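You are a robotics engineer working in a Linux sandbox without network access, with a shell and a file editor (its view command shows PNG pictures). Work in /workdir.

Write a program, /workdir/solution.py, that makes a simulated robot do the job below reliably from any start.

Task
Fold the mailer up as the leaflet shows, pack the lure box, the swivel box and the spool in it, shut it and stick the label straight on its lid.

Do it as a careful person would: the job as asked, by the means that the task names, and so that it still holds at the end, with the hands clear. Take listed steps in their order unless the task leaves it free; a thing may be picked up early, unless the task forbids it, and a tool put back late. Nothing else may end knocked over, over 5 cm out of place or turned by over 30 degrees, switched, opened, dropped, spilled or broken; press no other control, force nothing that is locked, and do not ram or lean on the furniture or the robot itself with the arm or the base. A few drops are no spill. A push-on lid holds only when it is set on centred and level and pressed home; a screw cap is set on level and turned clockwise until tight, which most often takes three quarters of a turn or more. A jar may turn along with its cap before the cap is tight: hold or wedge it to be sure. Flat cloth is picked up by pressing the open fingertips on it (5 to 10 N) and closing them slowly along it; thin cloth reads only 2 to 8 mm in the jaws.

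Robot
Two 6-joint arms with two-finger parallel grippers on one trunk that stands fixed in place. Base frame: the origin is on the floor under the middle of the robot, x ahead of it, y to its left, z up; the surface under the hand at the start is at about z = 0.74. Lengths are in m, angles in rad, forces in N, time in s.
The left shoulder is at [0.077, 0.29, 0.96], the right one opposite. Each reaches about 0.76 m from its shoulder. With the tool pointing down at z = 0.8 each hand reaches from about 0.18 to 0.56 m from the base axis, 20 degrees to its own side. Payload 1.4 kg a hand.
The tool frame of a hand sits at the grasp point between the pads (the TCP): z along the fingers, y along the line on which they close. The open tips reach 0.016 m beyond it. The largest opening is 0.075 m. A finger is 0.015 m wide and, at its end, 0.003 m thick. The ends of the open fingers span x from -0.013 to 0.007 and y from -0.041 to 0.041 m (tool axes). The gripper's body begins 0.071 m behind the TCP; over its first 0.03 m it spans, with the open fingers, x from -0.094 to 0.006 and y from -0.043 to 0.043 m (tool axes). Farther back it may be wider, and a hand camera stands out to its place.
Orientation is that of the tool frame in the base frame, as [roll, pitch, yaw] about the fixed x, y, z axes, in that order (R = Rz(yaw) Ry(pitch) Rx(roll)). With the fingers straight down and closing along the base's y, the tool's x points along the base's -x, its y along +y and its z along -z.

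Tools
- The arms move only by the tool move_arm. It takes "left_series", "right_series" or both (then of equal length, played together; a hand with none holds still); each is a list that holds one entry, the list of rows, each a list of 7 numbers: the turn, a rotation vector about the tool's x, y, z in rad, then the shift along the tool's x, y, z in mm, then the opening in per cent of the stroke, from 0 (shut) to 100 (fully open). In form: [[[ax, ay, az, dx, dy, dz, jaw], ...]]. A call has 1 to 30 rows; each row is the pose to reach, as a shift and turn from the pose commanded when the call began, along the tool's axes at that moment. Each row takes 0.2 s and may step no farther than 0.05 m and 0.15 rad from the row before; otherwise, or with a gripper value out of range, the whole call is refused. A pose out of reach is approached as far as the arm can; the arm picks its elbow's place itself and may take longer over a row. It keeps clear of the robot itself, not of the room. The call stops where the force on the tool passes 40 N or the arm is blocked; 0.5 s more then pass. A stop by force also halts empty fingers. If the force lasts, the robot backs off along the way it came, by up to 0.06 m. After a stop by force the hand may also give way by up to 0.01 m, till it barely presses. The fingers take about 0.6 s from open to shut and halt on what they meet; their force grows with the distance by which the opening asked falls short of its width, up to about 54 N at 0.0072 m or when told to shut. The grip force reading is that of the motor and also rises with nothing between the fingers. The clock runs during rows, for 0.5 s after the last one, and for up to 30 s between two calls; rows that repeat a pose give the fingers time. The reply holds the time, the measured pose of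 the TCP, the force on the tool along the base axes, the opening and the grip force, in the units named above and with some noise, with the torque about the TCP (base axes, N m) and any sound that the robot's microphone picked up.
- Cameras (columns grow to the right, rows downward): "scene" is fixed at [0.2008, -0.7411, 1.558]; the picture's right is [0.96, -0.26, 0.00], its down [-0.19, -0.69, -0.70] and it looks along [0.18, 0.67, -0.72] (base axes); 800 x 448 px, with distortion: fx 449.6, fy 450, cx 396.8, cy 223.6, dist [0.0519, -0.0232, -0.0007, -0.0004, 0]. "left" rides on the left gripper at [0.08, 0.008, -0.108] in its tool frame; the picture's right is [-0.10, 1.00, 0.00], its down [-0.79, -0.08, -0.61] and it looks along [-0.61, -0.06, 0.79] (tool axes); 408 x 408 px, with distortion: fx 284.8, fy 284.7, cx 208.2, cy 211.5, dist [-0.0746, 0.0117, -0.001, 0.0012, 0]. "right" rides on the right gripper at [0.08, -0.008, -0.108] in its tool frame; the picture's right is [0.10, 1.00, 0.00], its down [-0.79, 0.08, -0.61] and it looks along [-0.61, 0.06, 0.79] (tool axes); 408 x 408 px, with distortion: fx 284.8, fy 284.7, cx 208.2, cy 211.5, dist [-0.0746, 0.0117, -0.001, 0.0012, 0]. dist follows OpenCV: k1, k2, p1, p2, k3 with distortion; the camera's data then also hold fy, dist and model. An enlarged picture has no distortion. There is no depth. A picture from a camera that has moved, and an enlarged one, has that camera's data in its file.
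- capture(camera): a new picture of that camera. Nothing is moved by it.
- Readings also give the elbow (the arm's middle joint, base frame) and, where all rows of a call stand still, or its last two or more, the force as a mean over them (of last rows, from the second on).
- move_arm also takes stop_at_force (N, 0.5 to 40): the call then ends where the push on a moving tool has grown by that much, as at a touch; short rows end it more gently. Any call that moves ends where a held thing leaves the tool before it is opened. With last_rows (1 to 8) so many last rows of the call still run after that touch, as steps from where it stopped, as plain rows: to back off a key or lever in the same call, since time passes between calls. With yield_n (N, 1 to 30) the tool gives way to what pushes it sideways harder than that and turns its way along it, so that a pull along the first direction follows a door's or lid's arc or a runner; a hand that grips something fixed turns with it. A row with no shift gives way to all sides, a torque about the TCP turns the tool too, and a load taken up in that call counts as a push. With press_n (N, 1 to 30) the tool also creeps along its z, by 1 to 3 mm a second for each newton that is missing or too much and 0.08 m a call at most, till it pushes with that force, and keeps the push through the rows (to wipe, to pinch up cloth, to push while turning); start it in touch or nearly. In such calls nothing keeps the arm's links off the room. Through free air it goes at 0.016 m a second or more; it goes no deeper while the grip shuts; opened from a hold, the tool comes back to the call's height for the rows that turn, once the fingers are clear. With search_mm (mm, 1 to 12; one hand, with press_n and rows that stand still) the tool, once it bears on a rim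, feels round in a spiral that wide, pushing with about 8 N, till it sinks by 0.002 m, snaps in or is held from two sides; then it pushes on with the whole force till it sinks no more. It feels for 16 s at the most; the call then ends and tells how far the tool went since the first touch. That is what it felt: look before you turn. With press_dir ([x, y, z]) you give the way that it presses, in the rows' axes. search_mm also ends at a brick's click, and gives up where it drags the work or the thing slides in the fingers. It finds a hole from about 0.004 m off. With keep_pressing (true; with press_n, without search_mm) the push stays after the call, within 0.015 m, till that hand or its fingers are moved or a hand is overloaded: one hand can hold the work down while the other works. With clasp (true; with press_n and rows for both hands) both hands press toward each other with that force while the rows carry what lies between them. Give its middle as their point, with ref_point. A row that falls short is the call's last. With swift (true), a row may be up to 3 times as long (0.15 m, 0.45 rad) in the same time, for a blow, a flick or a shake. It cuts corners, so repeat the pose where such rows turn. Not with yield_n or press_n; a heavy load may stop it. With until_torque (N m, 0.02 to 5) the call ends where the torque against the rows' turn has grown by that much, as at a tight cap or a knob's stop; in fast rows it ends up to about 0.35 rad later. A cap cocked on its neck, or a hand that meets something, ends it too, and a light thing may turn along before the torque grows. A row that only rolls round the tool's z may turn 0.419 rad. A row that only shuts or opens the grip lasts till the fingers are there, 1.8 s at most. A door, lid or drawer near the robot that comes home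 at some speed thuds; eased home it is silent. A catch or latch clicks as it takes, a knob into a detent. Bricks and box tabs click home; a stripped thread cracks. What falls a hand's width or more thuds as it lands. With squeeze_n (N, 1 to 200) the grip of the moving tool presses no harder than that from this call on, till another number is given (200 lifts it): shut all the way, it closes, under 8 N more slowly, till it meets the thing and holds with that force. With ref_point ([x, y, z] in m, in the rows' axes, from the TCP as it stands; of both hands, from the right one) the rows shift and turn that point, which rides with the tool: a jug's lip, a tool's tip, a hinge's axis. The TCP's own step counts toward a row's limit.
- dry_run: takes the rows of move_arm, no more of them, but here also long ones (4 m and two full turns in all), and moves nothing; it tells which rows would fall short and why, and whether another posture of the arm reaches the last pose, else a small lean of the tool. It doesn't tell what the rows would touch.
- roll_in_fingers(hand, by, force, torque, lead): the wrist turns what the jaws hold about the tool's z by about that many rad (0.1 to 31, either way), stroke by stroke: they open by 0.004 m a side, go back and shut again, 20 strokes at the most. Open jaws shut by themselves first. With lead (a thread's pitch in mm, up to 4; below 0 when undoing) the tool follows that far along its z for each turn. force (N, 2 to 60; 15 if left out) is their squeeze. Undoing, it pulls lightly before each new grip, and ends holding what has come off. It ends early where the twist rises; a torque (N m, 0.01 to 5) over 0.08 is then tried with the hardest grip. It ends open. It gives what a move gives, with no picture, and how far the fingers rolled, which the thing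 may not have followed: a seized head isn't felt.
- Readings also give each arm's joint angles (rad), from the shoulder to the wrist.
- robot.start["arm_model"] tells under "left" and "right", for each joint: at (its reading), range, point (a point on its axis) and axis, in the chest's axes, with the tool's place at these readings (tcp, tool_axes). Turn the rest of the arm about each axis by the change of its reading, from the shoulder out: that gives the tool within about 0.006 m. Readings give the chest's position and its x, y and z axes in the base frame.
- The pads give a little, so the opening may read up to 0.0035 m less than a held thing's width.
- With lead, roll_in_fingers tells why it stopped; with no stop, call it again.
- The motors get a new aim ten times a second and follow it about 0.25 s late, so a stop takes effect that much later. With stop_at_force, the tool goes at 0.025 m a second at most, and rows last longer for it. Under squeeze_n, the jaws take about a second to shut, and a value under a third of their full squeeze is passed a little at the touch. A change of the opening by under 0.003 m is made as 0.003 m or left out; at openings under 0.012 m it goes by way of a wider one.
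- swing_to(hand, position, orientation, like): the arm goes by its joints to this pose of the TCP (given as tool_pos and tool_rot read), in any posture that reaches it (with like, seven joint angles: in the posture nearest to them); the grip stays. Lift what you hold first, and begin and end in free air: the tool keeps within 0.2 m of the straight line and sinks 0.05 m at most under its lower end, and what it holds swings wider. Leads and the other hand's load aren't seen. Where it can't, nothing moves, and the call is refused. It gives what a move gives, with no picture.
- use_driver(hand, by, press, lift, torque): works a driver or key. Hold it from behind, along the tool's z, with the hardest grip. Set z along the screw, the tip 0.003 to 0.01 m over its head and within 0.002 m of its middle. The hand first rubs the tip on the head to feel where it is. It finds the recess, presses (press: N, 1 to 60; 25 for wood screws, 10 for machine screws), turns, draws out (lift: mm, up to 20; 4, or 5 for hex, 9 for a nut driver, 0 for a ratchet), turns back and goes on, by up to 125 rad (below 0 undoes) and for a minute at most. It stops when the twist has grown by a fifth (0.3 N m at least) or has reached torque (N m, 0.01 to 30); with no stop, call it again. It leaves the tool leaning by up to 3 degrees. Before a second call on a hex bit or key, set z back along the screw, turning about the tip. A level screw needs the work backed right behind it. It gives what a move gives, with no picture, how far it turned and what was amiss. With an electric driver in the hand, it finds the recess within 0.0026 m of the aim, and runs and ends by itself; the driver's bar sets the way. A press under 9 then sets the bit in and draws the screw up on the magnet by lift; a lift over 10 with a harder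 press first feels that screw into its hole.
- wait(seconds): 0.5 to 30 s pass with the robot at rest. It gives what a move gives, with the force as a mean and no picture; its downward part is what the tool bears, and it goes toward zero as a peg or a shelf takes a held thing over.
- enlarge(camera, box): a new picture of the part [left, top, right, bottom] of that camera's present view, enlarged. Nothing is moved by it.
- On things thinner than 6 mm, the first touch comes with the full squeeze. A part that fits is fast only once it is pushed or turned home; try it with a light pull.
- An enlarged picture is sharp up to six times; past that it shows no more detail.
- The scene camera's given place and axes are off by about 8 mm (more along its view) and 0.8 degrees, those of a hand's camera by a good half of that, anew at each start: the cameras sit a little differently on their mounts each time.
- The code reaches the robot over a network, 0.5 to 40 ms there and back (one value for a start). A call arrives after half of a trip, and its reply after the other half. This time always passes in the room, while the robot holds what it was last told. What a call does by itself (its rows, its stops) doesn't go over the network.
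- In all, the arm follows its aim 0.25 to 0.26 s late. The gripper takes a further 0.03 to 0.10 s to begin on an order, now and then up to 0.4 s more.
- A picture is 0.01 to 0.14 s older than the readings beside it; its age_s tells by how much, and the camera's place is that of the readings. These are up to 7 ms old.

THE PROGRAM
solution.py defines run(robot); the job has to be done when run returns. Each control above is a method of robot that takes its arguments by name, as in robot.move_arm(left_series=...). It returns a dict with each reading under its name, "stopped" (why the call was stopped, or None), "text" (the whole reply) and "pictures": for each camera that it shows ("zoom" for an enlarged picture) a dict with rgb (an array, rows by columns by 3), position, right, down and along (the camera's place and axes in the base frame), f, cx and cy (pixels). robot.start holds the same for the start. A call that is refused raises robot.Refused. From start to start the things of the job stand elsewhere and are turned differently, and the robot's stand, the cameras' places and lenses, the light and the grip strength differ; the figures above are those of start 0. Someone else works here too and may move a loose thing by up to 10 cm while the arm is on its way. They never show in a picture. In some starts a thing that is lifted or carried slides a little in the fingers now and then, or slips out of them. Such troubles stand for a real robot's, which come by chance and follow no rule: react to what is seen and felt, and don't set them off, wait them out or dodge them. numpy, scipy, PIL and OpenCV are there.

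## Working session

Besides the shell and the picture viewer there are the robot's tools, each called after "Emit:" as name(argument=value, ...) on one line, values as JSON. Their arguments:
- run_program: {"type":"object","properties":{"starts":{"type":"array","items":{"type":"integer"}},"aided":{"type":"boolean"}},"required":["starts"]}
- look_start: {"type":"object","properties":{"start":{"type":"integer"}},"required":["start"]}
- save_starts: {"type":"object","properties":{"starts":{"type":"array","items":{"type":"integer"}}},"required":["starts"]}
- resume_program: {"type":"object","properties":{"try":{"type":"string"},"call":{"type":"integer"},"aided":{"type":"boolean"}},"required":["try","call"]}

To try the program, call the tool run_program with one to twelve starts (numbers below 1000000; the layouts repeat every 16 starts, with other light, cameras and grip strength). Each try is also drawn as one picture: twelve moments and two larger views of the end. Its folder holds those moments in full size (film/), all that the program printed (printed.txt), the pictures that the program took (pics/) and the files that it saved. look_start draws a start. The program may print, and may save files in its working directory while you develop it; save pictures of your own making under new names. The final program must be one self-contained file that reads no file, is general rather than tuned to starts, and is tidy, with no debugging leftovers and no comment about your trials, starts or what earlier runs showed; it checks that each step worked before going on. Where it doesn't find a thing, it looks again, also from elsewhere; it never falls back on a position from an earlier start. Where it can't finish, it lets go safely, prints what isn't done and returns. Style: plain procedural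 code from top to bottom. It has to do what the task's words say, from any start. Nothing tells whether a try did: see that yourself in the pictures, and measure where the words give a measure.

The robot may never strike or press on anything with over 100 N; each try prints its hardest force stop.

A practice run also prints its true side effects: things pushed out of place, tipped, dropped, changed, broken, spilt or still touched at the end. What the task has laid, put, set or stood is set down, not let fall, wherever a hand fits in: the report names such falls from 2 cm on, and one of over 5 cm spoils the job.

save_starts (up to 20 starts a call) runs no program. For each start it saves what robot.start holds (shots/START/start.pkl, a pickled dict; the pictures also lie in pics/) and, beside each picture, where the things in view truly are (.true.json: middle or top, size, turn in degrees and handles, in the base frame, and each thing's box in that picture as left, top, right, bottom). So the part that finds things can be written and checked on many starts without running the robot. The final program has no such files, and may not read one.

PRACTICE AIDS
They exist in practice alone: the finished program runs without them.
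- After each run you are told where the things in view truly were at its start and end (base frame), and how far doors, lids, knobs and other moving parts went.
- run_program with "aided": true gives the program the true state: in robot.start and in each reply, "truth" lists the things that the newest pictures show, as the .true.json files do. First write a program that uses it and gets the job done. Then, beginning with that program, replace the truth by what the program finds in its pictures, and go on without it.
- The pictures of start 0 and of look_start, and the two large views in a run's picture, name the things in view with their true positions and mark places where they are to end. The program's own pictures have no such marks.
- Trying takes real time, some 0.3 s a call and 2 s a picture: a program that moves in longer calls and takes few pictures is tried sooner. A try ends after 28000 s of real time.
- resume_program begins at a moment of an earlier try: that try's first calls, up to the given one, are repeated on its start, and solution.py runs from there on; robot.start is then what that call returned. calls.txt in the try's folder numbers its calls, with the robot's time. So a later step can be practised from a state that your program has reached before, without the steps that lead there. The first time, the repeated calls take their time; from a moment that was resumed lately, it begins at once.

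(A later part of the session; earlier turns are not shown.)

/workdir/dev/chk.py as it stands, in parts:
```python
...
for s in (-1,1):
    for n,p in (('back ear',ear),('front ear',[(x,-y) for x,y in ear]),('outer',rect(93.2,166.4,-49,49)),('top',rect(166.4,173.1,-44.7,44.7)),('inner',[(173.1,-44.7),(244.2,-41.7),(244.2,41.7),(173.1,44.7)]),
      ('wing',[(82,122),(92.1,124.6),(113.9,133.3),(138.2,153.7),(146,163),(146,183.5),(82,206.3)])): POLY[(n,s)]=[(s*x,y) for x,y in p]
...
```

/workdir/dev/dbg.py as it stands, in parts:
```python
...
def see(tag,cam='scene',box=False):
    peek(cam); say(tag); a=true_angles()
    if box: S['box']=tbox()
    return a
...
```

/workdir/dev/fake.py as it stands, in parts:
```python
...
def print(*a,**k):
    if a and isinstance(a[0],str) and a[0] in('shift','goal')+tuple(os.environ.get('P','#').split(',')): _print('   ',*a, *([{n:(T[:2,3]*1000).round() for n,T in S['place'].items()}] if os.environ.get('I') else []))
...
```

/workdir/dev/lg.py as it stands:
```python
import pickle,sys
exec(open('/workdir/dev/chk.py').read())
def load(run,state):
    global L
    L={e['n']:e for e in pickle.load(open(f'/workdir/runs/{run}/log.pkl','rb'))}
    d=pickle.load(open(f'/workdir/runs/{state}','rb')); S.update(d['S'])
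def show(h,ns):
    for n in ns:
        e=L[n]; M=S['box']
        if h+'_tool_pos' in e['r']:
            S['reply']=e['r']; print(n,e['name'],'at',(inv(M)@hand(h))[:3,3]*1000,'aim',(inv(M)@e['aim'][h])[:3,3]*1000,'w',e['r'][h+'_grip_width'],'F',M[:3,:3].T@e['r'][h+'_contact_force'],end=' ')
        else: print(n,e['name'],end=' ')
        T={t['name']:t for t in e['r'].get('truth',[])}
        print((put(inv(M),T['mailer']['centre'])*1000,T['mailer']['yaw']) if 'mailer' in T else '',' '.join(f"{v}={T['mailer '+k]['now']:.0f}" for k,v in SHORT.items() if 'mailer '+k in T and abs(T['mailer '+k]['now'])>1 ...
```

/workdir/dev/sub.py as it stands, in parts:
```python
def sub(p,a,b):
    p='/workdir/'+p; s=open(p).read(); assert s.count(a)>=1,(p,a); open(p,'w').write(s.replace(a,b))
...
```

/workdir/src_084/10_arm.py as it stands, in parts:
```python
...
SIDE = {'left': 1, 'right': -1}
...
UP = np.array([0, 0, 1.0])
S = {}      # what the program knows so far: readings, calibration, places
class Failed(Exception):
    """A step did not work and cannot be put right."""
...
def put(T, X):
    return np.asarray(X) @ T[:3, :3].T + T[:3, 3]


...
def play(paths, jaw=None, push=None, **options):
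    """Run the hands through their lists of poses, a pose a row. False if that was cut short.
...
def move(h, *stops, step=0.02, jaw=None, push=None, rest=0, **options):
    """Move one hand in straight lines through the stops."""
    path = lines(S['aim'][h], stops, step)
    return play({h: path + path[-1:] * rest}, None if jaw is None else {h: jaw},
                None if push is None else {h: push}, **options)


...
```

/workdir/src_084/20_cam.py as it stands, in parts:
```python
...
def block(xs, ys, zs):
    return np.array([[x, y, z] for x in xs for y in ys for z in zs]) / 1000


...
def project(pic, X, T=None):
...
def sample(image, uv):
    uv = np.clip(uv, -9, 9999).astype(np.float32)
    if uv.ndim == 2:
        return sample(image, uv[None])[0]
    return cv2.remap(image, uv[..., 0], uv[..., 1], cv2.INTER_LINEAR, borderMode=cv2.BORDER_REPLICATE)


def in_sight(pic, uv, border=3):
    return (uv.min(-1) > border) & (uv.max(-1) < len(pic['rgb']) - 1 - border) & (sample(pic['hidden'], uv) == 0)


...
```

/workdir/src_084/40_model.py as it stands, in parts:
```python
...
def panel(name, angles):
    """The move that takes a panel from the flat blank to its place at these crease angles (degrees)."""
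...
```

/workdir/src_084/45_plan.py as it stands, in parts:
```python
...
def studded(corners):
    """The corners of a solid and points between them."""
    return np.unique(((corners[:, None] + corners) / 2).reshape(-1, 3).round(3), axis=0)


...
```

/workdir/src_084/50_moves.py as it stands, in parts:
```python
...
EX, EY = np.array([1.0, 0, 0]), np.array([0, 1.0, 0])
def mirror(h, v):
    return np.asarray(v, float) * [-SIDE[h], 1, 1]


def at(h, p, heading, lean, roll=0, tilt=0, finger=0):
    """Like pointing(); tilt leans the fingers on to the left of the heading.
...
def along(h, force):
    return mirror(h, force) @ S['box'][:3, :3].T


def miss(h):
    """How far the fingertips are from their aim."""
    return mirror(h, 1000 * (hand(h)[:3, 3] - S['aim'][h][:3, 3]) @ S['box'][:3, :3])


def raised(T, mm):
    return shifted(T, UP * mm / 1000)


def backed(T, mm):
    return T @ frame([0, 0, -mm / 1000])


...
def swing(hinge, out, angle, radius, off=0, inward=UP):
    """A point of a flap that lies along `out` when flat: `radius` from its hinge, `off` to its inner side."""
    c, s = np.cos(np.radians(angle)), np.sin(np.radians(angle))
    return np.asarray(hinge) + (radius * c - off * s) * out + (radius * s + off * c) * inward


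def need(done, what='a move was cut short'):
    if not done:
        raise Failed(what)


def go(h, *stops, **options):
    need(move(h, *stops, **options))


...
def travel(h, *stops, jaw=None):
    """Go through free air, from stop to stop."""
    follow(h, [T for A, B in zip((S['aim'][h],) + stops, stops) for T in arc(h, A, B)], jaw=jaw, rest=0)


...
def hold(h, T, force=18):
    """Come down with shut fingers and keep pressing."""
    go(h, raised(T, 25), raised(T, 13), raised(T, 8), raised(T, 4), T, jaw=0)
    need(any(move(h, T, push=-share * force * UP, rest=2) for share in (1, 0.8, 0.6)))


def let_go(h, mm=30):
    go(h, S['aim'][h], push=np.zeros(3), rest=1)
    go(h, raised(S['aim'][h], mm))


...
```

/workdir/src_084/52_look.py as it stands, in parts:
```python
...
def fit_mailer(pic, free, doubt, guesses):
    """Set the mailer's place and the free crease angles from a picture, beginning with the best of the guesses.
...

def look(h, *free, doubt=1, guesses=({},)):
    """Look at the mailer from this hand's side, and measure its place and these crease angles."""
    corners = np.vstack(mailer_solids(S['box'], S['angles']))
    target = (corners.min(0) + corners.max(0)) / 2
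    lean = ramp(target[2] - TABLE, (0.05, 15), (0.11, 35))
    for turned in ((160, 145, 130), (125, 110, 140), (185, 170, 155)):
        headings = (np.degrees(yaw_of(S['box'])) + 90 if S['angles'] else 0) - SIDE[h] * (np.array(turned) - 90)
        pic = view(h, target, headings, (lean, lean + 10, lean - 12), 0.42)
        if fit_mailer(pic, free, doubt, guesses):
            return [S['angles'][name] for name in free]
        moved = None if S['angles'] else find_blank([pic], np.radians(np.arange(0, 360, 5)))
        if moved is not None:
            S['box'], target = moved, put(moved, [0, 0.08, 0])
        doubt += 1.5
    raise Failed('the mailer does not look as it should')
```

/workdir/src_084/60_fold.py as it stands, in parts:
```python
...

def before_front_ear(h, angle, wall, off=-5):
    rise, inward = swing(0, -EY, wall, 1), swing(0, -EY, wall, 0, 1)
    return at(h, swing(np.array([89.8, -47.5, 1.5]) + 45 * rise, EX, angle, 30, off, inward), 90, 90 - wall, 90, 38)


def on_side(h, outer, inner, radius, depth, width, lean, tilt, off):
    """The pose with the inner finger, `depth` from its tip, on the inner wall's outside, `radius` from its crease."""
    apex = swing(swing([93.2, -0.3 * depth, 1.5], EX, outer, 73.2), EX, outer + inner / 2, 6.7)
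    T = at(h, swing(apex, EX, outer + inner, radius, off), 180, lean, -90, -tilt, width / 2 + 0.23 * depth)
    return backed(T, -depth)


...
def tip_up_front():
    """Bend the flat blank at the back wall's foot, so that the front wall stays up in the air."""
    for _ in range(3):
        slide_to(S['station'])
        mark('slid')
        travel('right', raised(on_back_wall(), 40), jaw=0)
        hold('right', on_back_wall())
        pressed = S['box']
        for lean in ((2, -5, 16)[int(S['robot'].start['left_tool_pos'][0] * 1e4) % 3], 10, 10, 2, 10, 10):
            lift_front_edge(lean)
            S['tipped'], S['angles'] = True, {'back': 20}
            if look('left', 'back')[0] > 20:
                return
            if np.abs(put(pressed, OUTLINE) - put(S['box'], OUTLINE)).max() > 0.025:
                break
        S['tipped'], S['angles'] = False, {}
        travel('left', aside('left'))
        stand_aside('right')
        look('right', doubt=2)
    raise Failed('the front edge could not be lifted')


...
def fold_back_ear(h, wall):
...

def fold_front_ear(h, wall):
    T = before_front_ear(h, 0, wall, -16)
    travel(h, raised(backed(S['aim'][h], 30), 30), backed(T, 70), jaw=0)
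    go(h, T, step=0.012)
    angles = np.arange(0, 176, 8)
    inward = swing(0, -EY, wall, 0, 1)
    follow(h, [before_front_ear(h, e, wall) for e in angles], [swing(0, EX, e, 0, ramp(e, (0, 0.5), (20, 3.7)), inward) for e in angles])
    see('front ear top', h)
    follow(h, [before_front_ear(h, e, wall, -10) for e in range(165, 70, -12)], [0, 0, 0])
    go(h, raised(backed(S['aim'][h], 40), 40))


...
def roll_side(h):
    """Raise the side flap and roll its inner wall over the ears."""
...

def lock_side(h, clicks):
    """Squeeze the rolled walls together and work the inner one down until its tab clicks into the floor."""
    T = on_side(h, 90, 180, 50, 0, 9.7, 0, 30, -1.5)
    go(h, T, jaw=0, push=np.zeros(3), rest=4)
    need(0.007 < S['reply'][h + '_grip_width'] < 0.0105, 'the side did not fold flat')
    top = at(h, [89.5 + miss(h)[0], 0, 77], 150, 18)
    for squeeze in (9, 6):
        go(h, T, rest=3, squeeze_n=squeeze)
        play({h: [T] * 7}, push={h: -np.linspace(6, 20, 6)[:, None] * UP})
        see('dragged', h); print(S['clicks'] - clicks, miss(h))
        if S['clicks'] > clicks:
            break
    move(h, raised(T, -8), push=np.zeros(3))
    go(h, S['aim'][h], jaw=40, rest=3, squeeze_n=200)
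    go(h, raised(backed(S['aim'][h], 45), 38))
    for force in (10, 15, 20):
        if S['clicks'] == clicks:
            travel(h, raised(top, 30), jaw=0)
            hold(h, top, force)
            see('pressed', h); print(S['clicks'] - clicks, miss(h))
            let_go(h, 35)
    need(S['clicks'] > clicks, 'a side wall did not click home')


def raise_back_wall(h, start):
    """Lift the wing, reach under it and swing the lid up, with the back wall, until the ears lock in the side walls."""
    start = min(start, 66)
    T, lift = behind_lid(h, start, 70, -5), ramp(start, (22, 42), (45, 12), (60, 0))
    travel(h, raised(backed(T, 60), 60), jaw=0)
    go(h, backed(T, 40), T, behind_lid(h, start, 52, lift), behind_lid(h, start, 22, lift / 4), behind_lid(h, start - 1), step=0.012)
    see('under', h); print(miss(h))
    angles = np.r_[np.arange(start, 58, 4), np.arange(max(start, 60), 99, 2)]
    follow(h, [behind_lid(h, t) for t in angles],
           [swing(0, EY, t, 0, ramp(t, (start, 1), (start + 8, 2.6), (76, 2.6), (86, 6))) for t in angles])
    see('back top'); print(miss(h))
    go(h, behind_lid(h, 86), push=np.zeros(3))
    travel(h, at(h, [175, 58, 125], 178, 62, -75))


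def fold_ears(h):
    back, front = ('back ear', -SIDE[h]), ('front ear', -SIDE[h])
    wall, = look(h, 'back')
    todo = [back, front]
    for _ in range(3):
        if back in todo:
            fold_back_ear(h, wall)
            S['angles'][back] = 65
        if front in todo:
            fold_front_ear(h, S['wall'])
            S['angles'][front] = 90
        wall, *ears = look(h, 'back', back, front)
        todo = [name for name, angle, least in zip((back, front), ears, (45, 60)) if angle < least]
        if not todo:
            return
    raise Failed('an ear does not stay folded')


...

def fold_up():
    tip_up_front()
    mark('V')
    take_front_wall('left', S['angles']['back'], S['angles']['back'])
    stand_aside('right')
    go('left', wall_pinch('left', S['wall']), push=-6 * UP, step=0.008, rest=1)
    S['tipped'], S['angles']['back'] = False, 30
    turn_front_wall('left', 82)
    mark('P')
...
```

```bash
cd /workdir; sed -n 1,165p src/20_cam.py; cat src/30_blank.py | sed -n 1,75p
```

```text
# ---------------------------------------------------------------- the hands' cameras

def nominal_mount(s):
    along = unit([-0.6086, -0.0602 * s, 0.7912])
    right = unit(np.cross([-0.7875, -0.0775 * s, -0.6114], along))
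    return frame([0.08, 0.0078 * s, -0.1238], np.c_[right, np.cross(along, right), along])


def block(xs, ys, zs):
    return np.array([[x, y, z] for x in xs for y in ys for z in zs]) / 1000


MOUNT = {h: nominal_mount(SIDE[h]) for h in HANDS}
TIP_MARKS = np.array([[0.0064, -0.039, -0.0032], [0.0064, 0.039, -0.0032]])     # open fingertips, as pictured
FINGER = np.vstack([block((-6, 7), (0, 3), (0,)), block((-100, 7), (0, 25), (-76, -90))])
GRIPPER = [block((-100, 8), (-48, 48), (-126, -78)), block((-82, -6), (-38, 38), (-260, -126)),
           block((0, 103), (-25, 25), (-150, -112))]
# The table top, seen from above, in cells.
CELL = 0.004
GRID = np.stack(np.meshgrid(np.arange(0.1, 1, CELL), np.arange(-0.8, 0.8, CELL), TABLE, indexing='ij'), -1)[:, :, 0]


def place_camera(pic):
    """Give the picture its camera's calibrated pose."""
    h = pic['camera']
    pic['hand'] = forward(h, pic['q'] + S['offset'][h])
    pic['T'] = pic['hand'] @ S['mount'][h]
    return pic


def picture(h):
    """A picture from this hand, with its brightness, its tints against the grey table, and what the hands hide."""
    pic = dict(S['robot'].capture(camera=h)['pictures'][h], camera=h)
    axes = Rot.from_matrix(np.c_[pic['right'], pic['down'], pic['along']]).as_matrix()
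    pic['q'] = joints_for(h, frame(pic['position'], axes) @ inv(MOUNT[h])) - PLAY * S['way'][h]
    place_camera(pic)
    parts = []
    for k, T in ((h, pic['hand']), (OTHER[h], hand(OTHER[h]))):
        finger = FINGER + [0, S['reply'][k + '_grip_width'] / 2, 0]
        parts += [put(T, X) for X in [finger, finger * [1, -1, 1]] + GRIPPER[:1 if k == h else 3]]
    pic['hidden'] = grown(shade(pic, [X for X in parts if put(inv(pic['T']), X)[:, 2].min() > 0.01]), 6)
    return tint(pic)


def tint(pic):
    rgb = cv2.GaussianBlur(pic['rgb'].astype(np.float32), (0, 0), 0.8) + 1
    if pic['camera'] not in S['grey']:
        plain = rgb[(pic['hidden'] == 0) & (np.abs(np.log(rgb[..., 0] / rgb[..., 2])) < 0.2)]
        S['grey'][pic['camera']] = np.median(plain[plain[:, 1] > np.median(plain[:, 1])], 0)
    r, g, b = np.log(rgb / S['grey'][pic['camera']]).transpose(2, 0, 1)
    pic.update(light=(r + g + b) / 3, red=r - b, green=g - (r + b) / 2)
    return pic


def project(pic, X, T=None):
    T = pic['T'] if T is None else T
    d = (np.asarray(X) - T[:3, 3]) @ T[:3, :3]
    depth = np.maximum(d[..., 2], 1e-3)
    x, y = d[..., 0] / depth, d[..., 1] / depth
    k1, k2, p1, p2 = pic['dist'][:4]
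    r2 = np.minimum(x * x + y * y, 1.5)
    f = 1 + k1 * r2 + k2 * r2 * r2
    x, y = x * f + 2 * p1 * x * y + p2 * (r2 + 2 * x * x), y * f + p1 * (r2 + 2 * y * y) + 2 * p2 * x * y
    return np.stack([pic['cx'] + pic['f'] * x, pic['cy'] + pic['fy'] * y], -1)


def unproject(pic, uv, z):
    """The points at height z that show at these pixels."""
    K = np.array([[pic['f'], 0, pic['cx']], [0, pic['fy'], pic['cy']], [0, 0, 1]])
    rays = cv2.undistortPoints(np.reshape(uv, (-1, 1, 2)).astype(float), K, np.array(pic['dist'], float))[:, 0]
    rays = np.c_[rays, np.ones(len(rays))] @ pic['T'][:3, :3].T
    return pic['T'][:3, 3] + rays * (z - pic['T'][2, 3]) / np.minimum(rays[:, 2:], -0.05)


def sample(image, uv):
    uv = np.clip(uv, -9, 9999).astype(np.float32)
    if uv.ndim == 2:
        return sample(image, uv[None])[0]
    return cv2.remap(image, uv[..., 0], uv[..., 1], cv2.INTER_LINEAR, borderMode=cv2.BORDER_REPLICATE)


def in_sight(pic, uv, border=3):
    return (uv.min(-1) > border) & (uv.max(-1) < len(pic['rgb']) - 1 - border) & (sample(pic['hidden'], uv) == 0)


def overhead(pic, image):
    """An image laid out on the table's cells; 0 where those are not in sight."""
    uv = project(pic, GRID)
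    return sample(image.astype(np.float32), uv) * in_sight(pic, uv)


def cells(X):
    """Where points of the room lie in an overhead image."""
    return ((np.asarray(X) - GRID[0, 0]) / CELL)[..., 1::-1]


def filled(shape, point_sets):
    """A mask of the convex hulls of these sets of pixels."""
    mask = np.zeros(shape[:2], np.uint8)
    for uv in point_sets:
        cv2.fillConvexPoly(mask, cv2.convexHull(np.int32(8 * np.clip(uv, -9999, 9999))), 1, shift=3)
    return mask


def shade(pic, solids):
    return filled(pic['rgb'].shape, [project(pic, X) for X in solids])


def distances(mask):
    """How far (pixels) each pixel is from the mask."""
    return cv2.distanceTransform(np.uint8(mask == 0), cv2.DIST_L2, 5)


def grown(mask, by):
    return np.uint8(distances(mask) <= by)


def find_steps(image, uv, normal, reach):
    """Along each normal, where the image drops most: the places and the drops."""
    s = np.arange(-reach - 1, reach + 1.1, 0.5)
    profile = sample(image, uv[:, None] + s[None, :, None] * normal[:, None])
    drop = profile[:, :-2] - profile[:, 2:]
    i, k = np.arange(len(uv)), drop[:, 1:-1].argmax(1) + 1
    a, b, c = drop[i, k - 1], drop[i, k], drop[i, k + 1]
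    d = s[k + 1] + np.clip(0.25 * (a - c) / np.minimum(a - 2 * b + c, -1e-3), -0.5, 0.5)
    return uv + d[:, None] * normal, np.where((b >= a) & (b >= c), b, 0)


def outline(pic, solids):
    """Points on the outline of convex solids, as weights on their corners, and the outward normals in the picture."""
    uv, first, spots = project(pic, np.vstack(solids)), 0, []
    for solid in solids:
        ring = first + cv2.convexHull(np.float32(uv[first:first + len(solid)]), returnPoints=False).ravel()
        first += len(solid)
        for i, j in zip(ring, np.roll(ring, -1)):
            n = int(min(np.linalg.norm(uv[j] - uv[i]), 400) / 4 + 0.5)
            spots += [(i, j, (k + 0.5) / n) for k in range(n)]
    i, j, t = map(np.array, zip(*spots))
    weights = np.eye(len(uv))[i] * (1 - t[:, None]) + np.eye(len(uv))[j] * t[:, None]
    normal = (uv[j] - uv[i])[:, ::-1] * [1, -1] / np.linalg.norm(uv[j] - uv[i], axis=1)[:, None]
    outside = sample(shade(pic, solids), weights @ uv + 2.5 * normal) == 0
    return weights[outside], normal[outside]


def fit_shape(pic, image, model, guess, spread, reaches=(9, 5, 3)):
    """Fit the outline of model(figures), a list of convex solids, to where the image drops from 1 to 0.
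    Returns the figures and the share of the outline in sight that is matched."""
    guess, figures, share = np.array(guess, float), np.array(guess, float), 0
    for reach in reaches:
        weights, normal = outline(pic, model(figures))
        edge, drop = find_steps(image, project(pic, weights @ np.vstack(model(figures))), normal, reach)
        seen = in_sight(pic, edge) & in_sight(pic, edge + 3 * normal)
        ok = seen & (drop > 0.1)
        if ok.sum() < 12:
            return figures, 0
        weights, normal, edge = weights[ok], normal[ok], edge[ok]
        fit = least_squares(lambda v: np.r_[np.sum((project(pic, weights @ np.vstack(model(v))) - edge) * normal, 1),
                                            (v - guess) / spread],
                            figures, loss='cauchy', f_scale=reach / 3, x_scale=spread, max_nfev=6)
        figures, share = fit.x, np.sum(np.abs(fit.fun[:ok.sum()]) < 2) / seen.sum()
    return figures, share




# ---------------------------------------------------------------- the flat blank, and calibration on it
# The mailer's frame: origin on the table under the middle of its floor, x to its right, y toward its lid.

CARD = 0.003
HALF_OUTLINE = [
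    (0, -109.6), (5.5, -111), (9.6, -115), (11.1, -120.5), (90.3, -120.5), (90.3, -118.7), (108.6, -117.3),
    (133.2, -102.5), (133.2, -55), (129.3, -51), (100, -49), (166.9, -49), (166.9, -44.7), (244.2, -41.7),
    (244.2, -10.5), (247, -8), (247, 8), (244.2, 10.5), (244.2, 41.7), (166.9, 44.7), (166.9, 49), (100, 49),
    (129.3, 51), (133.2, 55), (133.2, 102.5), (108.6, 117.3), (90.3, 118.7), (92.1, 124.6), (102.9, 127.8),
    (113.9, 133.3), (123.4, 139.9), (138.2, 153.7), (146, 163), (146, 183.5), (82.6, 206.3), (82.6, 213.3),
    (77.4, 213.3), (77.4, 258.5), (76.2, 265.3), (72, 272.7), (64, 278.4), (55.7, 280)]
OUTLINE = np.array([(x, y, 0) for x, y in HALF_OUTLINE] + [(-x, y, 0) for x, y in HALF_OUTLINE[:0:-1]]) / 1000


def blank_edges():
    """Points along the top of the blank's edge, its slits left out, and the edge's direction at each."""
    P, D = [], []
    for a, b in zip(OUTLINE, np.roll(OUTLINE, -1, 0)):
        length = np.linalg.norm(b - a) - 0.004
        n = max(1, int(length / 0.006)) if length > 0.001 else 0
        P += [a + unit(b - a) * (0.002 + (k + 0.5) / n * length) + CARD * UP for k in range(n)]
        D += [unit(b - a)] * n
    x, y = np.abs(P)[:, 0], np.array(P)[:, 1]
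    slit = (x < 0.137) & (np.abs(np.abs(y) - 0.05) < 0.004) | (x < 0.1) & (np.abs(y - 0.122) < 0.006)
    return np.array(P)[~slit], np.array(D)[~slit]


EDGE, EDGE_WAY = blank_edges()


def card_in(pic):
    """An image that is 1 on card and 0 on grey things."""
    return np.clip(pic['red'] / 0.3 - 0.1, 0, 1) * np.clip(3 - pic['green'] / 0.1, 0, 1)


def find_blank(pics, yaws):
    """The blank's rough place, or None."""
    evidence = np.clip(sum(overhead(pic, 2 * card_in(pic) - 1) for pic in pics), -1, 1)
    found = []
    for yaw in yaws:
        shape = np.zeros((151, 151), np.float32)
        cv2.fillPoly(shape, [np.int32((OUTLINE @ turn(2, yaw).T)[:, 1::-1] / CELL + 75.5)], 1)
        match = cv2.filter2D(evidence, -1, shape / shape.sum(), borderType=cv2.BORDER_CONSTANT)
        found.append((match.max(), *GRID.reshape(-1, 3)[match.argmax(), :2], yaw))
    return flat(*max(found)[1:]) if max(found)[0] > 0.2 else None


def fit_blank(pic, M):
    """Match the outline of the blank, which lies roughly at M, in one picture whose camera's pose is in doubt."""
    M = find_blank([pic], yaw_of(M) + np.radians(np.arange(-12, 13, 4)))
    if M is None:
        return None
    tan = cv2.GaussianBlur(pic['rgb'][..., 0].astype(np.float32) - pic['rgb'][..., 2], (0, 0), 0.7)
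    C = inv(M) @ pic['T']
    for reach in (16, 10, 5, 3):
        uv = project(pic, EDGE, C)
        n = (project(pic, EDGE + 0.001 * EDGE_WAY, C) - uv)[:, ::-1] * [-1, 1]
        n /= np.linalg.norm(n, axis=1)[:, None] + 1e-9
        e, drop = find_steps(tan, uv, n, reach)
        ok = in_sight(pic, e) & (drop > 5)
        if ok.sum() < 50:
            return None
        fit = least_squares(lambda v: np.r_[np.sum((project(pic, EDGE[ok], C @ small(v)) - e[ok]) * n[ok], 1), 20 * v],
                            np.zeros(6), loss='cauchy', f_scale=max(0.4, reach / 8), x_scale=[0.01] * 3 + [0.003] * 3,
                            max_nfev=12)
        C = C @ small(fit.x)
    good = np.flatnonzero(ok)[np.abs(fit.fun[:-6]) < 0.8]
    if len(good) < max(60, 0.7 * ok.sum()):
        return None
    return dict(pic=pic, P=EDGE[good[::3]], e=e[good[::3]], n=n[good[::3]])


def clear_way(h, path, floor):
```

```bash
cd /workdir; cat dev/chk.py | head -30; cat > /tmp/a.py <<'E'
exec(open('/workdir/dev/lg.py').read())
np.set_printoptions(precision=2,suppress=True)
import glob,re,os
class R: pass
S['robot']=R()
ims=[]
for d in sorted(glob.glob('/workdir/runs/084_start*')+glob.glob('/workdir/runs/075_start*')):
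    o=d[-11:]
    for f in sorted(glob.glob(d+'/look*.pkl')):
        pic,free,st,t=pickle.load(open(f,'rb'))
        h=pic['camera']; s=-SIDE[h]
        if st['tipped'] or 'front' not in st['angles'] or ('outer',s) in st['angles'] or ('outer',-s) in st['angles']: continue
        S.update(st); fit_mailer(pic,free,1,({},))
        a={**S['angles'],('front ear',s):90}
        g=np.array([(s*x,-y,1.5) for x in np.linspace(98,124,6) for y in np.linspace(62,98,6)])/1000
        uv=project(pic,put(S['box']@panel(('front ear',s),a),g))
        fl=project(pic,put(S['box'],np.array([(s*x,y,3) for x in np.linspace(20,70,6) for y in np.linspace(15,40,6)])/1000))
        ok=in_sight(pic,uv)
        e,fv=sample(pic['light'],uv),sample(pic['light'],fl)
        o+=f" | {h[0]} true {t.get(('front ear',s),-1):3.0f} d {np.median(fv)-np.median(e):5.2f} v{ok.mean():.1f}"
    print(o)
E
python3 /tmp/a.py | cut -c1-230
```

```text
# offline clearance tool: exec after src files
import glob
for f_ in sorted(glob.glob('/workdir/src/[1-8]*.py')): exec(open(f_).read())
exec(open('/workdir/dev/dbg.py').read())
from scipy.spatial import ConvexHull
S['offset']={h:np.zeros(6) for h in HANDS}
S['box']=flat(0.42,0.02,-np.pi/2)
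def rect(x0,x1,y0,y1): return [(x0,y0),(x1,y0),(x1,y1),(x0,y1)]
POLY={'floor':rect(-93.2,93.2,-47.5,47.5),'front':rect(-89.8,89.8,-120.5,-47.5),'back':rect(-89.8,89.8,47.5,120.5),'lid':rect(-82,82,120.5,212.4),
 'tuck':[(-77.4,212.4),(77.4,212.4),(77.4,262),(60,280),(-60,280),(-77.4,262)]}
ear=[(89.8,51),(133.2,53),(133.2,102.5),(108.6,117.3),(89.8,118.7)]
for s in (-1,1):
    for n,p in (('back ear',ear),('front ear',[(x,-y) for x,y in ear]),('outer',rect(93.2,166.4,-49,49)),('top',rect(166.4,173.1,-44.7,44.7)),('inner',[(173.1,-44.7),(244.2,-41.7),(244.2,41.7),(173.1,44.7)]),
      ('wing',[(82,122),(92.1,124.6),(113.9,133.3),(138.2,153.7),(146,163),(146,183.5),(82,206.3)])): POLY[(n,s)]=[(s*x,y) for x,y in p]
def _pts(p):
    p=np.array(p,float); e=[a+(b-a)*t for a,b in zip(p,np.roll(p,-1,0)) for t in np.arange(0,1,2/np.linalg.norm(b-a))]
    g=np.mgrid[p[:,0].min():p[:,0].max():4,p[:,1].min():p[:,1].max():4].reshape(2,-1).T; E=ConvexHull(p).equations
    return np.c_[(q:=np.vstack([e,g[(g@E[:,:2].T+E[:,2]).max(1)<0]])),np.full(len(q),1.5)]/1000
PTS={k:_pts(p) for k,p in POLY.items()}
def box_(x0,x1,y0,y1,z0,z1): return [(x,y,z) for x in(x0,x1) for y in(y0,y1) for z in(z0,z1)]
def parts(jaw):
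    w=jaw*.375; P={}
    for s in(-1,1):
        P['f%+d'%s]=[(x,s*(w+t),z) for z,x0,th in((0,-6,2.5),(-29,-39,6.5)) for x in(x0,6) for t in(0,th)]
        P['F%+d'%s]=[(x,s*(w+t),z) for z,x0,th in((-29,-39,6.5),(-76,-94,22),(-87,-94,22)) for x in(x0,6) for t in(0,th)]
    P['body']=box_(-96,7,-44,44,-126,-87); P['motor']=box_(-80,-8,-36,36,-215,-126); P['cam']=box_(58,103,-25,25,-150,-112); P['brk']=box_(0,70,-18,18,-145,-122)
    return {k:np.array(v)/1000 for k,v in P.items()}
_E={}
def eqs(jaw):
    j=round(jaw)
075_start17 | r true   0 d  0.24 v1.0 | r true  90 d  0.77 v1.0 | l true   1 d  0.23 v1.0 | l true  91 d  0.88 v1.0
075_start18 | r true   0 d  0.24 v1.0 | r true  90 d  0.55 v1.0 | l true   1 d  0.27 v1.0 | l true  90 d  0.83 v1.0
075_start19 | r true   0 d  0.25 v1.0 | r true  90 d  0.78 v1.0 | l true   1 d  0.27 v1.0 | l true  91 d  0.84 v1.0
075_start20
075_start21 | r true   0 d  0.14 v1.0 | r true  90 d  0.57 v1.0 | l true   0 d  0.13 v1.0 | l true  90 d  0.75 v1.0
075_start23 | r true   0 d  0.28 v1.0 | r true  92 d  0.76 v1.0 | l true   1 d  0.24 v1.0 | l true  91 d  0.85 v1.0
075_start25 | r true   0 d  0.24 v1.0 | r true  90 d  0.97 v1.0 | l true   0 d  0.21 v1.0 | l true  90 d  0.85 v1.0
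075_start27
075_start28 | r true   0 d  0.27 v1.0 | r true  91 d  0.86 v1.0 | l true   0 d  0.22 v1.0 | l true  91 d  0.85 v1.0 | l true  91 d  0.84 v1.0 | l true  91 d  0.86 v1.0
075_start29 | r true   0 d  0.24 v1.0 | r true  91 d  0.68 v1.0 | l true   1 d  0.17 v1.0 | l true  91 d  0.80 v1.0
075_start30 | r true   0 d  0.20 v1.0 | r true  90 d  0.66 v1.0 | l true   0 d  0.20 v1.0 | l true  90 d  0.74 v1.0
075_start31 | r true  -0 d  0.15 v1.0 | r true  90 d  0.62 v1.0 | l true   0 d  0.08 v1.0 | l true  90 d  0.75 v1.0
084_start32 | r true   0 d  0.21 v1.0 | r true  90 d  0.68 v1.0 | l true   1 d  0.19 v1.0 | l true  90 d  0.87 v1.0
084_start33 | r true   0 d  0.20 v1.0 | r true  90 d  0.77 v1.0 | l true   1 d  0.26 v1.0 | l true  92 d  0.91 v1.0
084_start34 | r true   0 d  0.24 v1.0 | r true  91 d  0.82 v1.0 | l true   0 d  0.27 v1.0 | l true  12 d  0.29 v1.0
084_start35 | r true   0 d  0.26 v1.0 | r true  91 d  0.65 v1.0 | l true   1 d  0.24 v1.0 | l true  91 d  0.82 v1.0
084_start36 | r true   0 d  0.15 v1.0 | r true  90 d  0.63 v1.0 | l true   0 d  0.18 v1.0 | l true  91 d  0.76 v1.0
084_start38 | r true   0 d  0.15 v1.0 | r true  90 d  0.67 v1.0 | l true   1 d  0.16 v1.0 | l true  90 d  0.78 v1.0
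084_start39 | r true   0 d  0.17 v1.0 | r true  90 d  0.51 v1.0 | l true   0 d  0.15 v1.0 | l true  90 d  0.73 v1.0
084_start40 | r true   0 d  0.25 v1.0 | r true  90 d  0.81 v1.0 | l true   0 d  0.17 v1.0 | l true  90 d  0.80 v1.0
084_start42 | r true   0 d  0.18 v1.0 | r true  90 d  0.66 v1.0 | l true   0 d  0.17 v1.0 | l true  90 d  0.81 v1.0 | l true  90 d  0.85 v1.0
084_start43 | r true   0 d  0.25 v1.0 | r true  91 d  0.74 v1.0 | r true  96 d  0.67 v1.0 | l true   0 d  0.22 v1.0 | l true  91 d  0.84 v1.0
084_start44 | r true   0 d  0.26 v1.0 | r true  91 d  0.70 v1.0 | r true  91 d  0.70 v1.0 | l true   1 d  0.18 v1.0 | l true  92 d  0.80 v1.0
084_start46 | r true   0 d  0.20 v1.0 | r true  89 d  0.77 v1.0 | l true   1 d  0.21 v1.0 | l true  91 d  0.92 v1.0
```

```bash
cd /workdir; cat > /tmp/a.py <<'E'
exec(open('/workdir/dev/lg.py').read())
np.set_printoptions(precision=2,suppress=True)
import glob,re,os
class R: pass
S['robot']=R()
states = [dict(lid=lid, tuck=tuck) for lid, tuck in ((6, 35), (25, 70), (50, 56), (55, 110), (72, 98), (90, 90))]
for d in sorted(glob.glob('/workdir/runs/084_start*')):
    if not os.path.exists(d+'/state_label.pkl'): continue
    o=d[-11:]
    fs=sorted(glob.glob(d+'/look*.pkl'))
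    for f in (fs[-3],fs[-1]):
        pic,free,st,t=pickle.load(open(f,'rb'))
        S.update(st); S['angles']=dict(st['angles'])
        if f==fs[-1]: fit_mailer(pic,(),1.5,({},))
        ok=fit_mailer(pic,('lid','tuck'),1.5,states)
        o+=f" | {ok} lid {S['angles']['lid']:.0f} tuck {S['angles']['tuck']:.0f} true {t['lid']:.0f}"
    print(o)
E
python3 /tmp/a.py | cut -c1-230; grep -h -E "pulled|\] in:|\] down|look l.*Lid" runs/084_start*/out.txt | sed -E 's/ (lfe|lbe|lO|lT|lI|lW|rfe|rbe|rO|rT|rI|rW)~?=[0-9]+//g' | grep -v "Lid=[0-9]/" | cut -c1-100
```

```text
084_start32 | True lid 124 tuck 90 true 91 | True lid 97 tuck 81 true 92
084_start33 | True lid 137 tuck 96 true 92 | True lid 130 tuck 83 true 92
084_start35 | True lid 119 tuck 91 true 91 | True lid 114 tuck 61 true 92
084_start36 | True lid 118 tuck 90 true 92 | True lid 90 tuck 88 true 91
084_start38 | True lid 130 tuck 87 true 91 | True lid 154 tuck 92 true 92
084_start39 | True lid 131 tuck 90 true 91 | True lid 96 tuck 82 true 92
084_start42 | True lid 129 tuck 87 true 90 | True lid 99 tuck 90 true 92
084_start43 | True lid 130 tuck 98 true 92 | True lid 133 tuck 90 true 92
084_start44 | True lid 139 tuck 99 true 92 | True lid 137 tuck 92 true 92
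084_start46 | True lid 130 tuck 90 true 91 | True lid 74 tuck 93 true 73
[359] in: M(504,58,741,y-65,t0) F=90 B=91 Lid=49 Tuck=134
[361] pulled: M(504,58,741,y-65,t0) F=90 B=91 Lid=57 Tuck=132
[363] pulled: M(504,58,741,y-65,t0) F=90 B=91 Lid=61 Tuck=130
[365] pulled: M(504,58,741,y-65,t0) F=90 B=91 Lid=67 Tuck=129
[367] down: M(502,58,741,y-64,t0) F=89 B=91 Lid=92 Tuck=88
  [371] look l 0.99 M(501,52,-65) err(-3,-1,0.2) Lid=124/91 Tuck=90/88
[409] in: M(424,-46,741,y-81,t0) F=90 B=91 Lid=72 Tuck=114
[411] down: M(423,-45,741,y-81,t0) F=89 B=91 Lid=92 Tuck=88
  [415] look l 0.95 M(426,-47,-81) err(1,-1,-0.7) Lid=137/92 Tuck=96/88
[404] in: M(458,34,741,y-60,t0) F=90 B=91 Lid=56 Tuck=127
[406] pulled: M(458,34,741,y-60,t0) F=90 B=91 Lid=65 Tuck=124
[408] down: M(459,37,741,y-61,t0) F=89 B=91 Lid=92 Tuck=88
  [412] look l 0.82 M(461,36,-61) err(2,2,-1.4) Lid=119/91 Tuck=91/88
[375] in: M(502,29,741,y-62,t0) F=90 B=91 Lid=48 Tuck=131
[377] pulled: M(502,29,741,y-62,t0) F=90 B=91 Lid=54 Tuck=129
[379] pulled: M(502,29,741,y-62,t0) F=90 B=91 Lid=60 Tuck=126
[381] pulled: M(501,29,741,y-62,t0) F=90 B=91 Lid=65 Tuck=124
[383] down: M(500,30,741,y-61,t0) F=89 B=91 Lid=92 Tuck=88
  [387] look l 0.99 M(493,30,-61) err(-2,-1,0.2) Lid=118/92 Tuck=90/88
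[361] in: M(498,57,741,y-63,t0) F=90 B=91 Lid=50 Tuck=130
[363] pulled: M(498,57,741,y-63,t0) F=90 B=91 Lid=63 Tuck=126
[365] down: M(500,59,741,y-64,t0) F=89 B=91 Lid=92 Tuck=88
  [369] look l 1.00 M(503,45,-66) err(-0,-2,0.1) Lid=130/91 Tuck=87/89
[413] in: M(466,-1,741,y-61,t0) F=90 B=91 Lid=56 Tuck=128
[415] pulled: M(466,-1,741,y-61,t0) F=90 B=91 Lid=63 Tuck=126
[417] down: M(470,1,741,y-61,t0) F=89 B=91 Lid=92 Tuck=88
  [421] look l 0.98 M(468,9,-59) err(-3,-1,-0.6) Lid=131/91 Tuck=90/88
[380] in: M(482,-25,741,y-61,t0) F=90 B=91 Lid=44 Tuck=136
[382] pulled: M(482,-25,741,y-61,t0) F=90 B=91 Lid=46 Tuck=136
[384] pulled: M(482,-25,741,y-61,t0) F=90 B=91 Lid=50 Tuck=135
[386] pulled: M(482,-25,741,y-61,t0) F=90 B=91 Lid=57 Tuck=132
[388] down: M(482,-23,741,y-61,t0) F=89 B=91 Lid=92 Tuck=88
  [392] look l 1.00 M(477,-10,-59) err(-2,-1,-0.2) Lid=129/90 Tuck=87/90
[404] in: M(482,28,741,y-65,t0) F=90 B=91 Lid=70 Tuck=116
[406] down: M(481,29,741,y-65,t0) F=89 B=91 Lid=92 Tuck=88
  [410] look l 0.98 M(484,37,-63) err(-2,-0,-0.5) Lid=130/92 Tuck=98/88
[432] in: M(477,66,741,y-62,t0) F=90 B=91 Lid=70 Tuck=108
[434] down: M(475,66,741,y-61,t0) F=89 B=91 Lid=92 Tuck=88
  [438] look l 0.95 M(479,62,-62) err(3,0,-0.6) Lid=139/92 Tuck=99/88
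[405] in: M(427,-45,741,y-82,t0) F=90 B=91 Lid=50 Tuck=131
[407] pulled: M(427,-45,741,y-82,t0) F=90 B=91 Lid=60 Tuck=128
[409] pulled: M(427,-45,741,y-82,t0) F=90 B=91 Lid=64 Tuck=126
[411] down: M(429,-44,741,y-82,t0) F=89 B=91 Lid=92 Tuck=88
  [415] look l 1.00 M(420,-55,-84) err(0,-1,0.2) Lid=130/91 Tuck=90/88
```

```bash
cd /workdir; cat > /tmp/e.py <<'E'
exec(open('/workdir/dev/sub.py').read())
F='/workdir/src/60_fold.py'
sub(F,"((2, -5, 16)[int(S['robot'].start['left_tool_pos'][0] * 1e4) % 3], 10, 10, 2, 10, 10)","(2, 10, 10, 2, 10, 10)")
sub(F,'''def before_front_ear(h, angle, wall, off=-5):
    rise, inward = swing(0, -EY, wall, 1), swing(0, -EY, wall, 0, 1)
    return at(h, swing(np.array([89.8, -47.5, 1.5]) + 45 * rise, EX, angle, 30, off, inward), 90, 90 - wall, 90, 38)''',
'''def before_front_ear(h, angle, wall, off=-5, nearer=0):
    rise, inward = swing(0, -EY, wall, 1), swing(0, -EY, wall, 0, 1)
    hinge = np.array([89.8, -47.5, 1.5]) + (44 - nearer) * rise
    return at(h, swing(hinge, EX, angle, 29 - nearer, off, inward), 90, 90 - wall, 90, 38)''')
sub(F,'''def fold_front_ear(h, wall):
    T = before_front_ear(h, 0, wall, -16)''','''def fold_front_ear(h, wall, nearer):
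    T = before_front_ear(h, 0, wall, -16, nearer)''')
sub(F,"[before_front_ear(h, e, wall) for e in angles], [swing","[before_front_ear(h, e, wall, -5, nearer) for e in angles],\n           [swing")
sub(F,"before_front_ear(h, e, wall, -10) for","before_front_ear(h, e, wall, -10, nearer) for")
a=open(F).read()
i,j=a.index('def lock_side'),a.index('def raise_back_wall')
a=a[:i]+'''def squeeze_side(h, clicks):
    """Squeeze the rolled walls together and drag the inner one down until its tab clicks into the floor.
    False if the walls are not between the fingers."""
    T = on_side(h, 90, 180, 50, 0, 9.7, 0, 30, -1.5)
    for squeeze in (9, 9, 6, 12):
        go(h, T, jaw=0, push=np.zeros(3), rest=4)
        rolled = 0.007 < S['reply'][h + '_grip_width'] < 0.0105
        if not rolled:
            break
        go(h, T, rest=3, squeeze_n=squeeze)
        play({h: [T] * 7}, push={h: -np.linspace(6, 20, 6)[:, None] * UP})
        see('dragged', h); print(S['clicks'] - clicks, miss(h), S['reply'][h + '_grip_force'])
        move(h, raised(T, -8), push=np.zeros(3))
        if S['clicks'] > clicks:
            break
        go(h, S['aim'][h], jaw=22, rest=3, squeeze_n=200)
        go(h, T)
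    go(h, S['aim'][h], jaw=40, rest=3, squeeze_n=200)
    go(h, raised(backed(S['aim'][h], 45), 38))
    return rolled


'''+a[j:]
i,j=a.index('def fold_ears'),a.index('def fold_up')
a=a[:i]+'''def front_ear_shade(h):
    """How much darker than the floor the last picture is where the folded front ear is to stand."""
    pic, ear = S['picture'], ('front ear', -SIDE[h])
    patches = [(np.eye(4), block((20, 70), (15, 40), (3,))), (panel(ear, {**S['angles'], ear: 90}), block((98, 124), (-98, -62), (0,)))]
    floor, card = [sample(pic['light'], project(pic, put(S['box'] @ T, mirror(h, studded(X))))) for T, X in patches]
    return np.median(floor) - np.median(card)


def fold_ears(h):
    back, front = ('back ear', -SIDE[h]), ('front ear', -SIDE[h])
    nearer = along(h, [0.02, -0.03, 0])
    wall, = look(h, 'back', offset=nearer)
    bare, todo = front_ear_shade(h), [back, front]
    for attempt in range(3):
        if back in todo:
            fold_back_ear(h, wall)
            S['angles'][back] = 65
        if front in todo:
            fold_front_ear(h, S['wall'], 3 * attempt)
            S['angles'][front] = 90
        wall, ear = look(h, 'back', back, offset=nearer)
        print('  shade', round(bare, 2), round(front_ear_shade(h), 2))
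        todo = [back] * int(ear < 45) + [front] * int(front_ear_shade(h) < bare + 0.17)
        if not todo:
            return
    raise Failed('an ear does not stay folded')


def fold_side(h):
    s, clicks = -SIDE[h], S['clicks']
    for _ in range(3):
        roll_side(h)
        if squeeze_side(h, clicks):
            break
        look(h, 'back')
    else:
        raise Failed('a side did not fold flat')
    top = at(h, [89.5, 0, 77], 150, 18)
    for force in (10, 15, 20):
        if S['clicks'] == clicks:
            travel(h, raised(top, 30), jaw=0)
            hold(h, top, force)
            see('pressed', h); print(S['clicks'] - clicks, miss(h))
            let_go(h, 35)
    need(S['clicks'] > clicks, 'a side wall did not click home')
    S['angles'].update({('outer', s): 90, ('top', s): 83, ('inner', s): 97})


'''+a[j:]
open(F,'w').write(a)
F='/workdir/src/52_look.py'
sub(F,"def look(h, *free, doubt=1, guesses=({},)):","def look(h, *free, doubt=1, guesses=({},), offset=0):")
sub(F,"target = (corners.min(0) + corners.max(0)) / 2\n","target = (corners.min(0) + corners.max(0)) / 2 + offset\n")
E
python3 /tmp/e.py; cat dev/sub.py; cat dev/e41.py | head -30; cat dev/e40.py; cat dev/mk.sh; sed -n 445,456p runs/084_start46/calls.txt | cut -c1-150; grep -n "^ *44[6-9]\|^ *45[0-3]" runs/084_start46/calls.txt | cut -c1-120
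```

```text
def sub(p,a,b):
    p='/workdir/'+p; s=open(p).read(); assert s.count(a)>=1,(p,a); open(p,'w').write(s.replace(a,b))
def cut(p,a,b,new):
    p='/workdir/'+p; s=open(p).read(); i=s.index(a); j=s.index(b,i) if b else len(s); open(p,'w').write(s[:i]+new+s[j:])
S['mute']=('lfe','lbe','lO','lT','lI','rfe','rbe','rO','rT','rI','B')
DZ,DY,FY=-3,0,1.1
def run(robot):
    def body():
        global follow
        resume(robot,'/workdir/runs/075_start31/state_T.pkl'); h='left'
        lid,tuck=look(h,'lid','tuck',doubt=1.5)
        S['box']=S['box']@frame([0,DY/1000,DZ/1000]); F=follow
        def follow(h,poses,forces=None,*a,**k): return F(h,poses,None if forces is None else np.array(forces)+[0,FY,0],*a,**k)
        tuck_in(h,lid,tuck); see('end')
    guarded(body,330)
def run(robot): stages(robot)
#!/bin/bash
cd /workdir; cat src/[1-8]*.py dev/dbg.py "$@" > solution.py; python3 -m pyflakes solution.py 2>/dev/null | grep -v "imported but\|redefinition" ; python3 -c "import ast;ast.parse(open('solution.py').read())"; date
445 858.9 s capture
446 860.8 s move_arm
447 862.7 s move_arm
448 863.9 s move_arm
449 866.6 s move_arm
450 868.3 s move_arm
451 869.5 s move_arm
452 871.2 s move_arm
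453 873.6 s move_arm
454 874.7 s move_arm
455 879.1 s move_arm
456 880.3 s move_arm
446:446 860.8 s move_arm
447:447 862.7 s move_arm
448:448 863.9 s move_arm
449:449 866.6 s move_arm
450:450 868.3 s move_arm
451:451 869.5 s move_arm
452:452 871.2 s move_arm
453:453 873.6 s move_armTraceback (most recent call last):
  File "/tmp/e.py", line 3, in <module>
    sub(F,"((2, -5, 16)[int(S['robot'].start['left_tool_pos'][0] * 1e4) % 3], 10, 10, 2, 10, 10)","(2, 10, 10, 2, 10, 10)")
    ~~~^^^^^^^^^^^^^^^^^^^^^^^^^^^^^^^^^^^^^^^^^^^^^^^^^^^^^^^^^^^^^^^^^^^^^^^^^^^^^^^^^^^^^^^^^^^^^^^^^^^^^^^^^^^^^^^^^^^^
  File "<string>", line 2, in sub
FileNotFoundError: [Errno 2] No such file or directory: '/workdir//workdir/src/60_fold.py'
```

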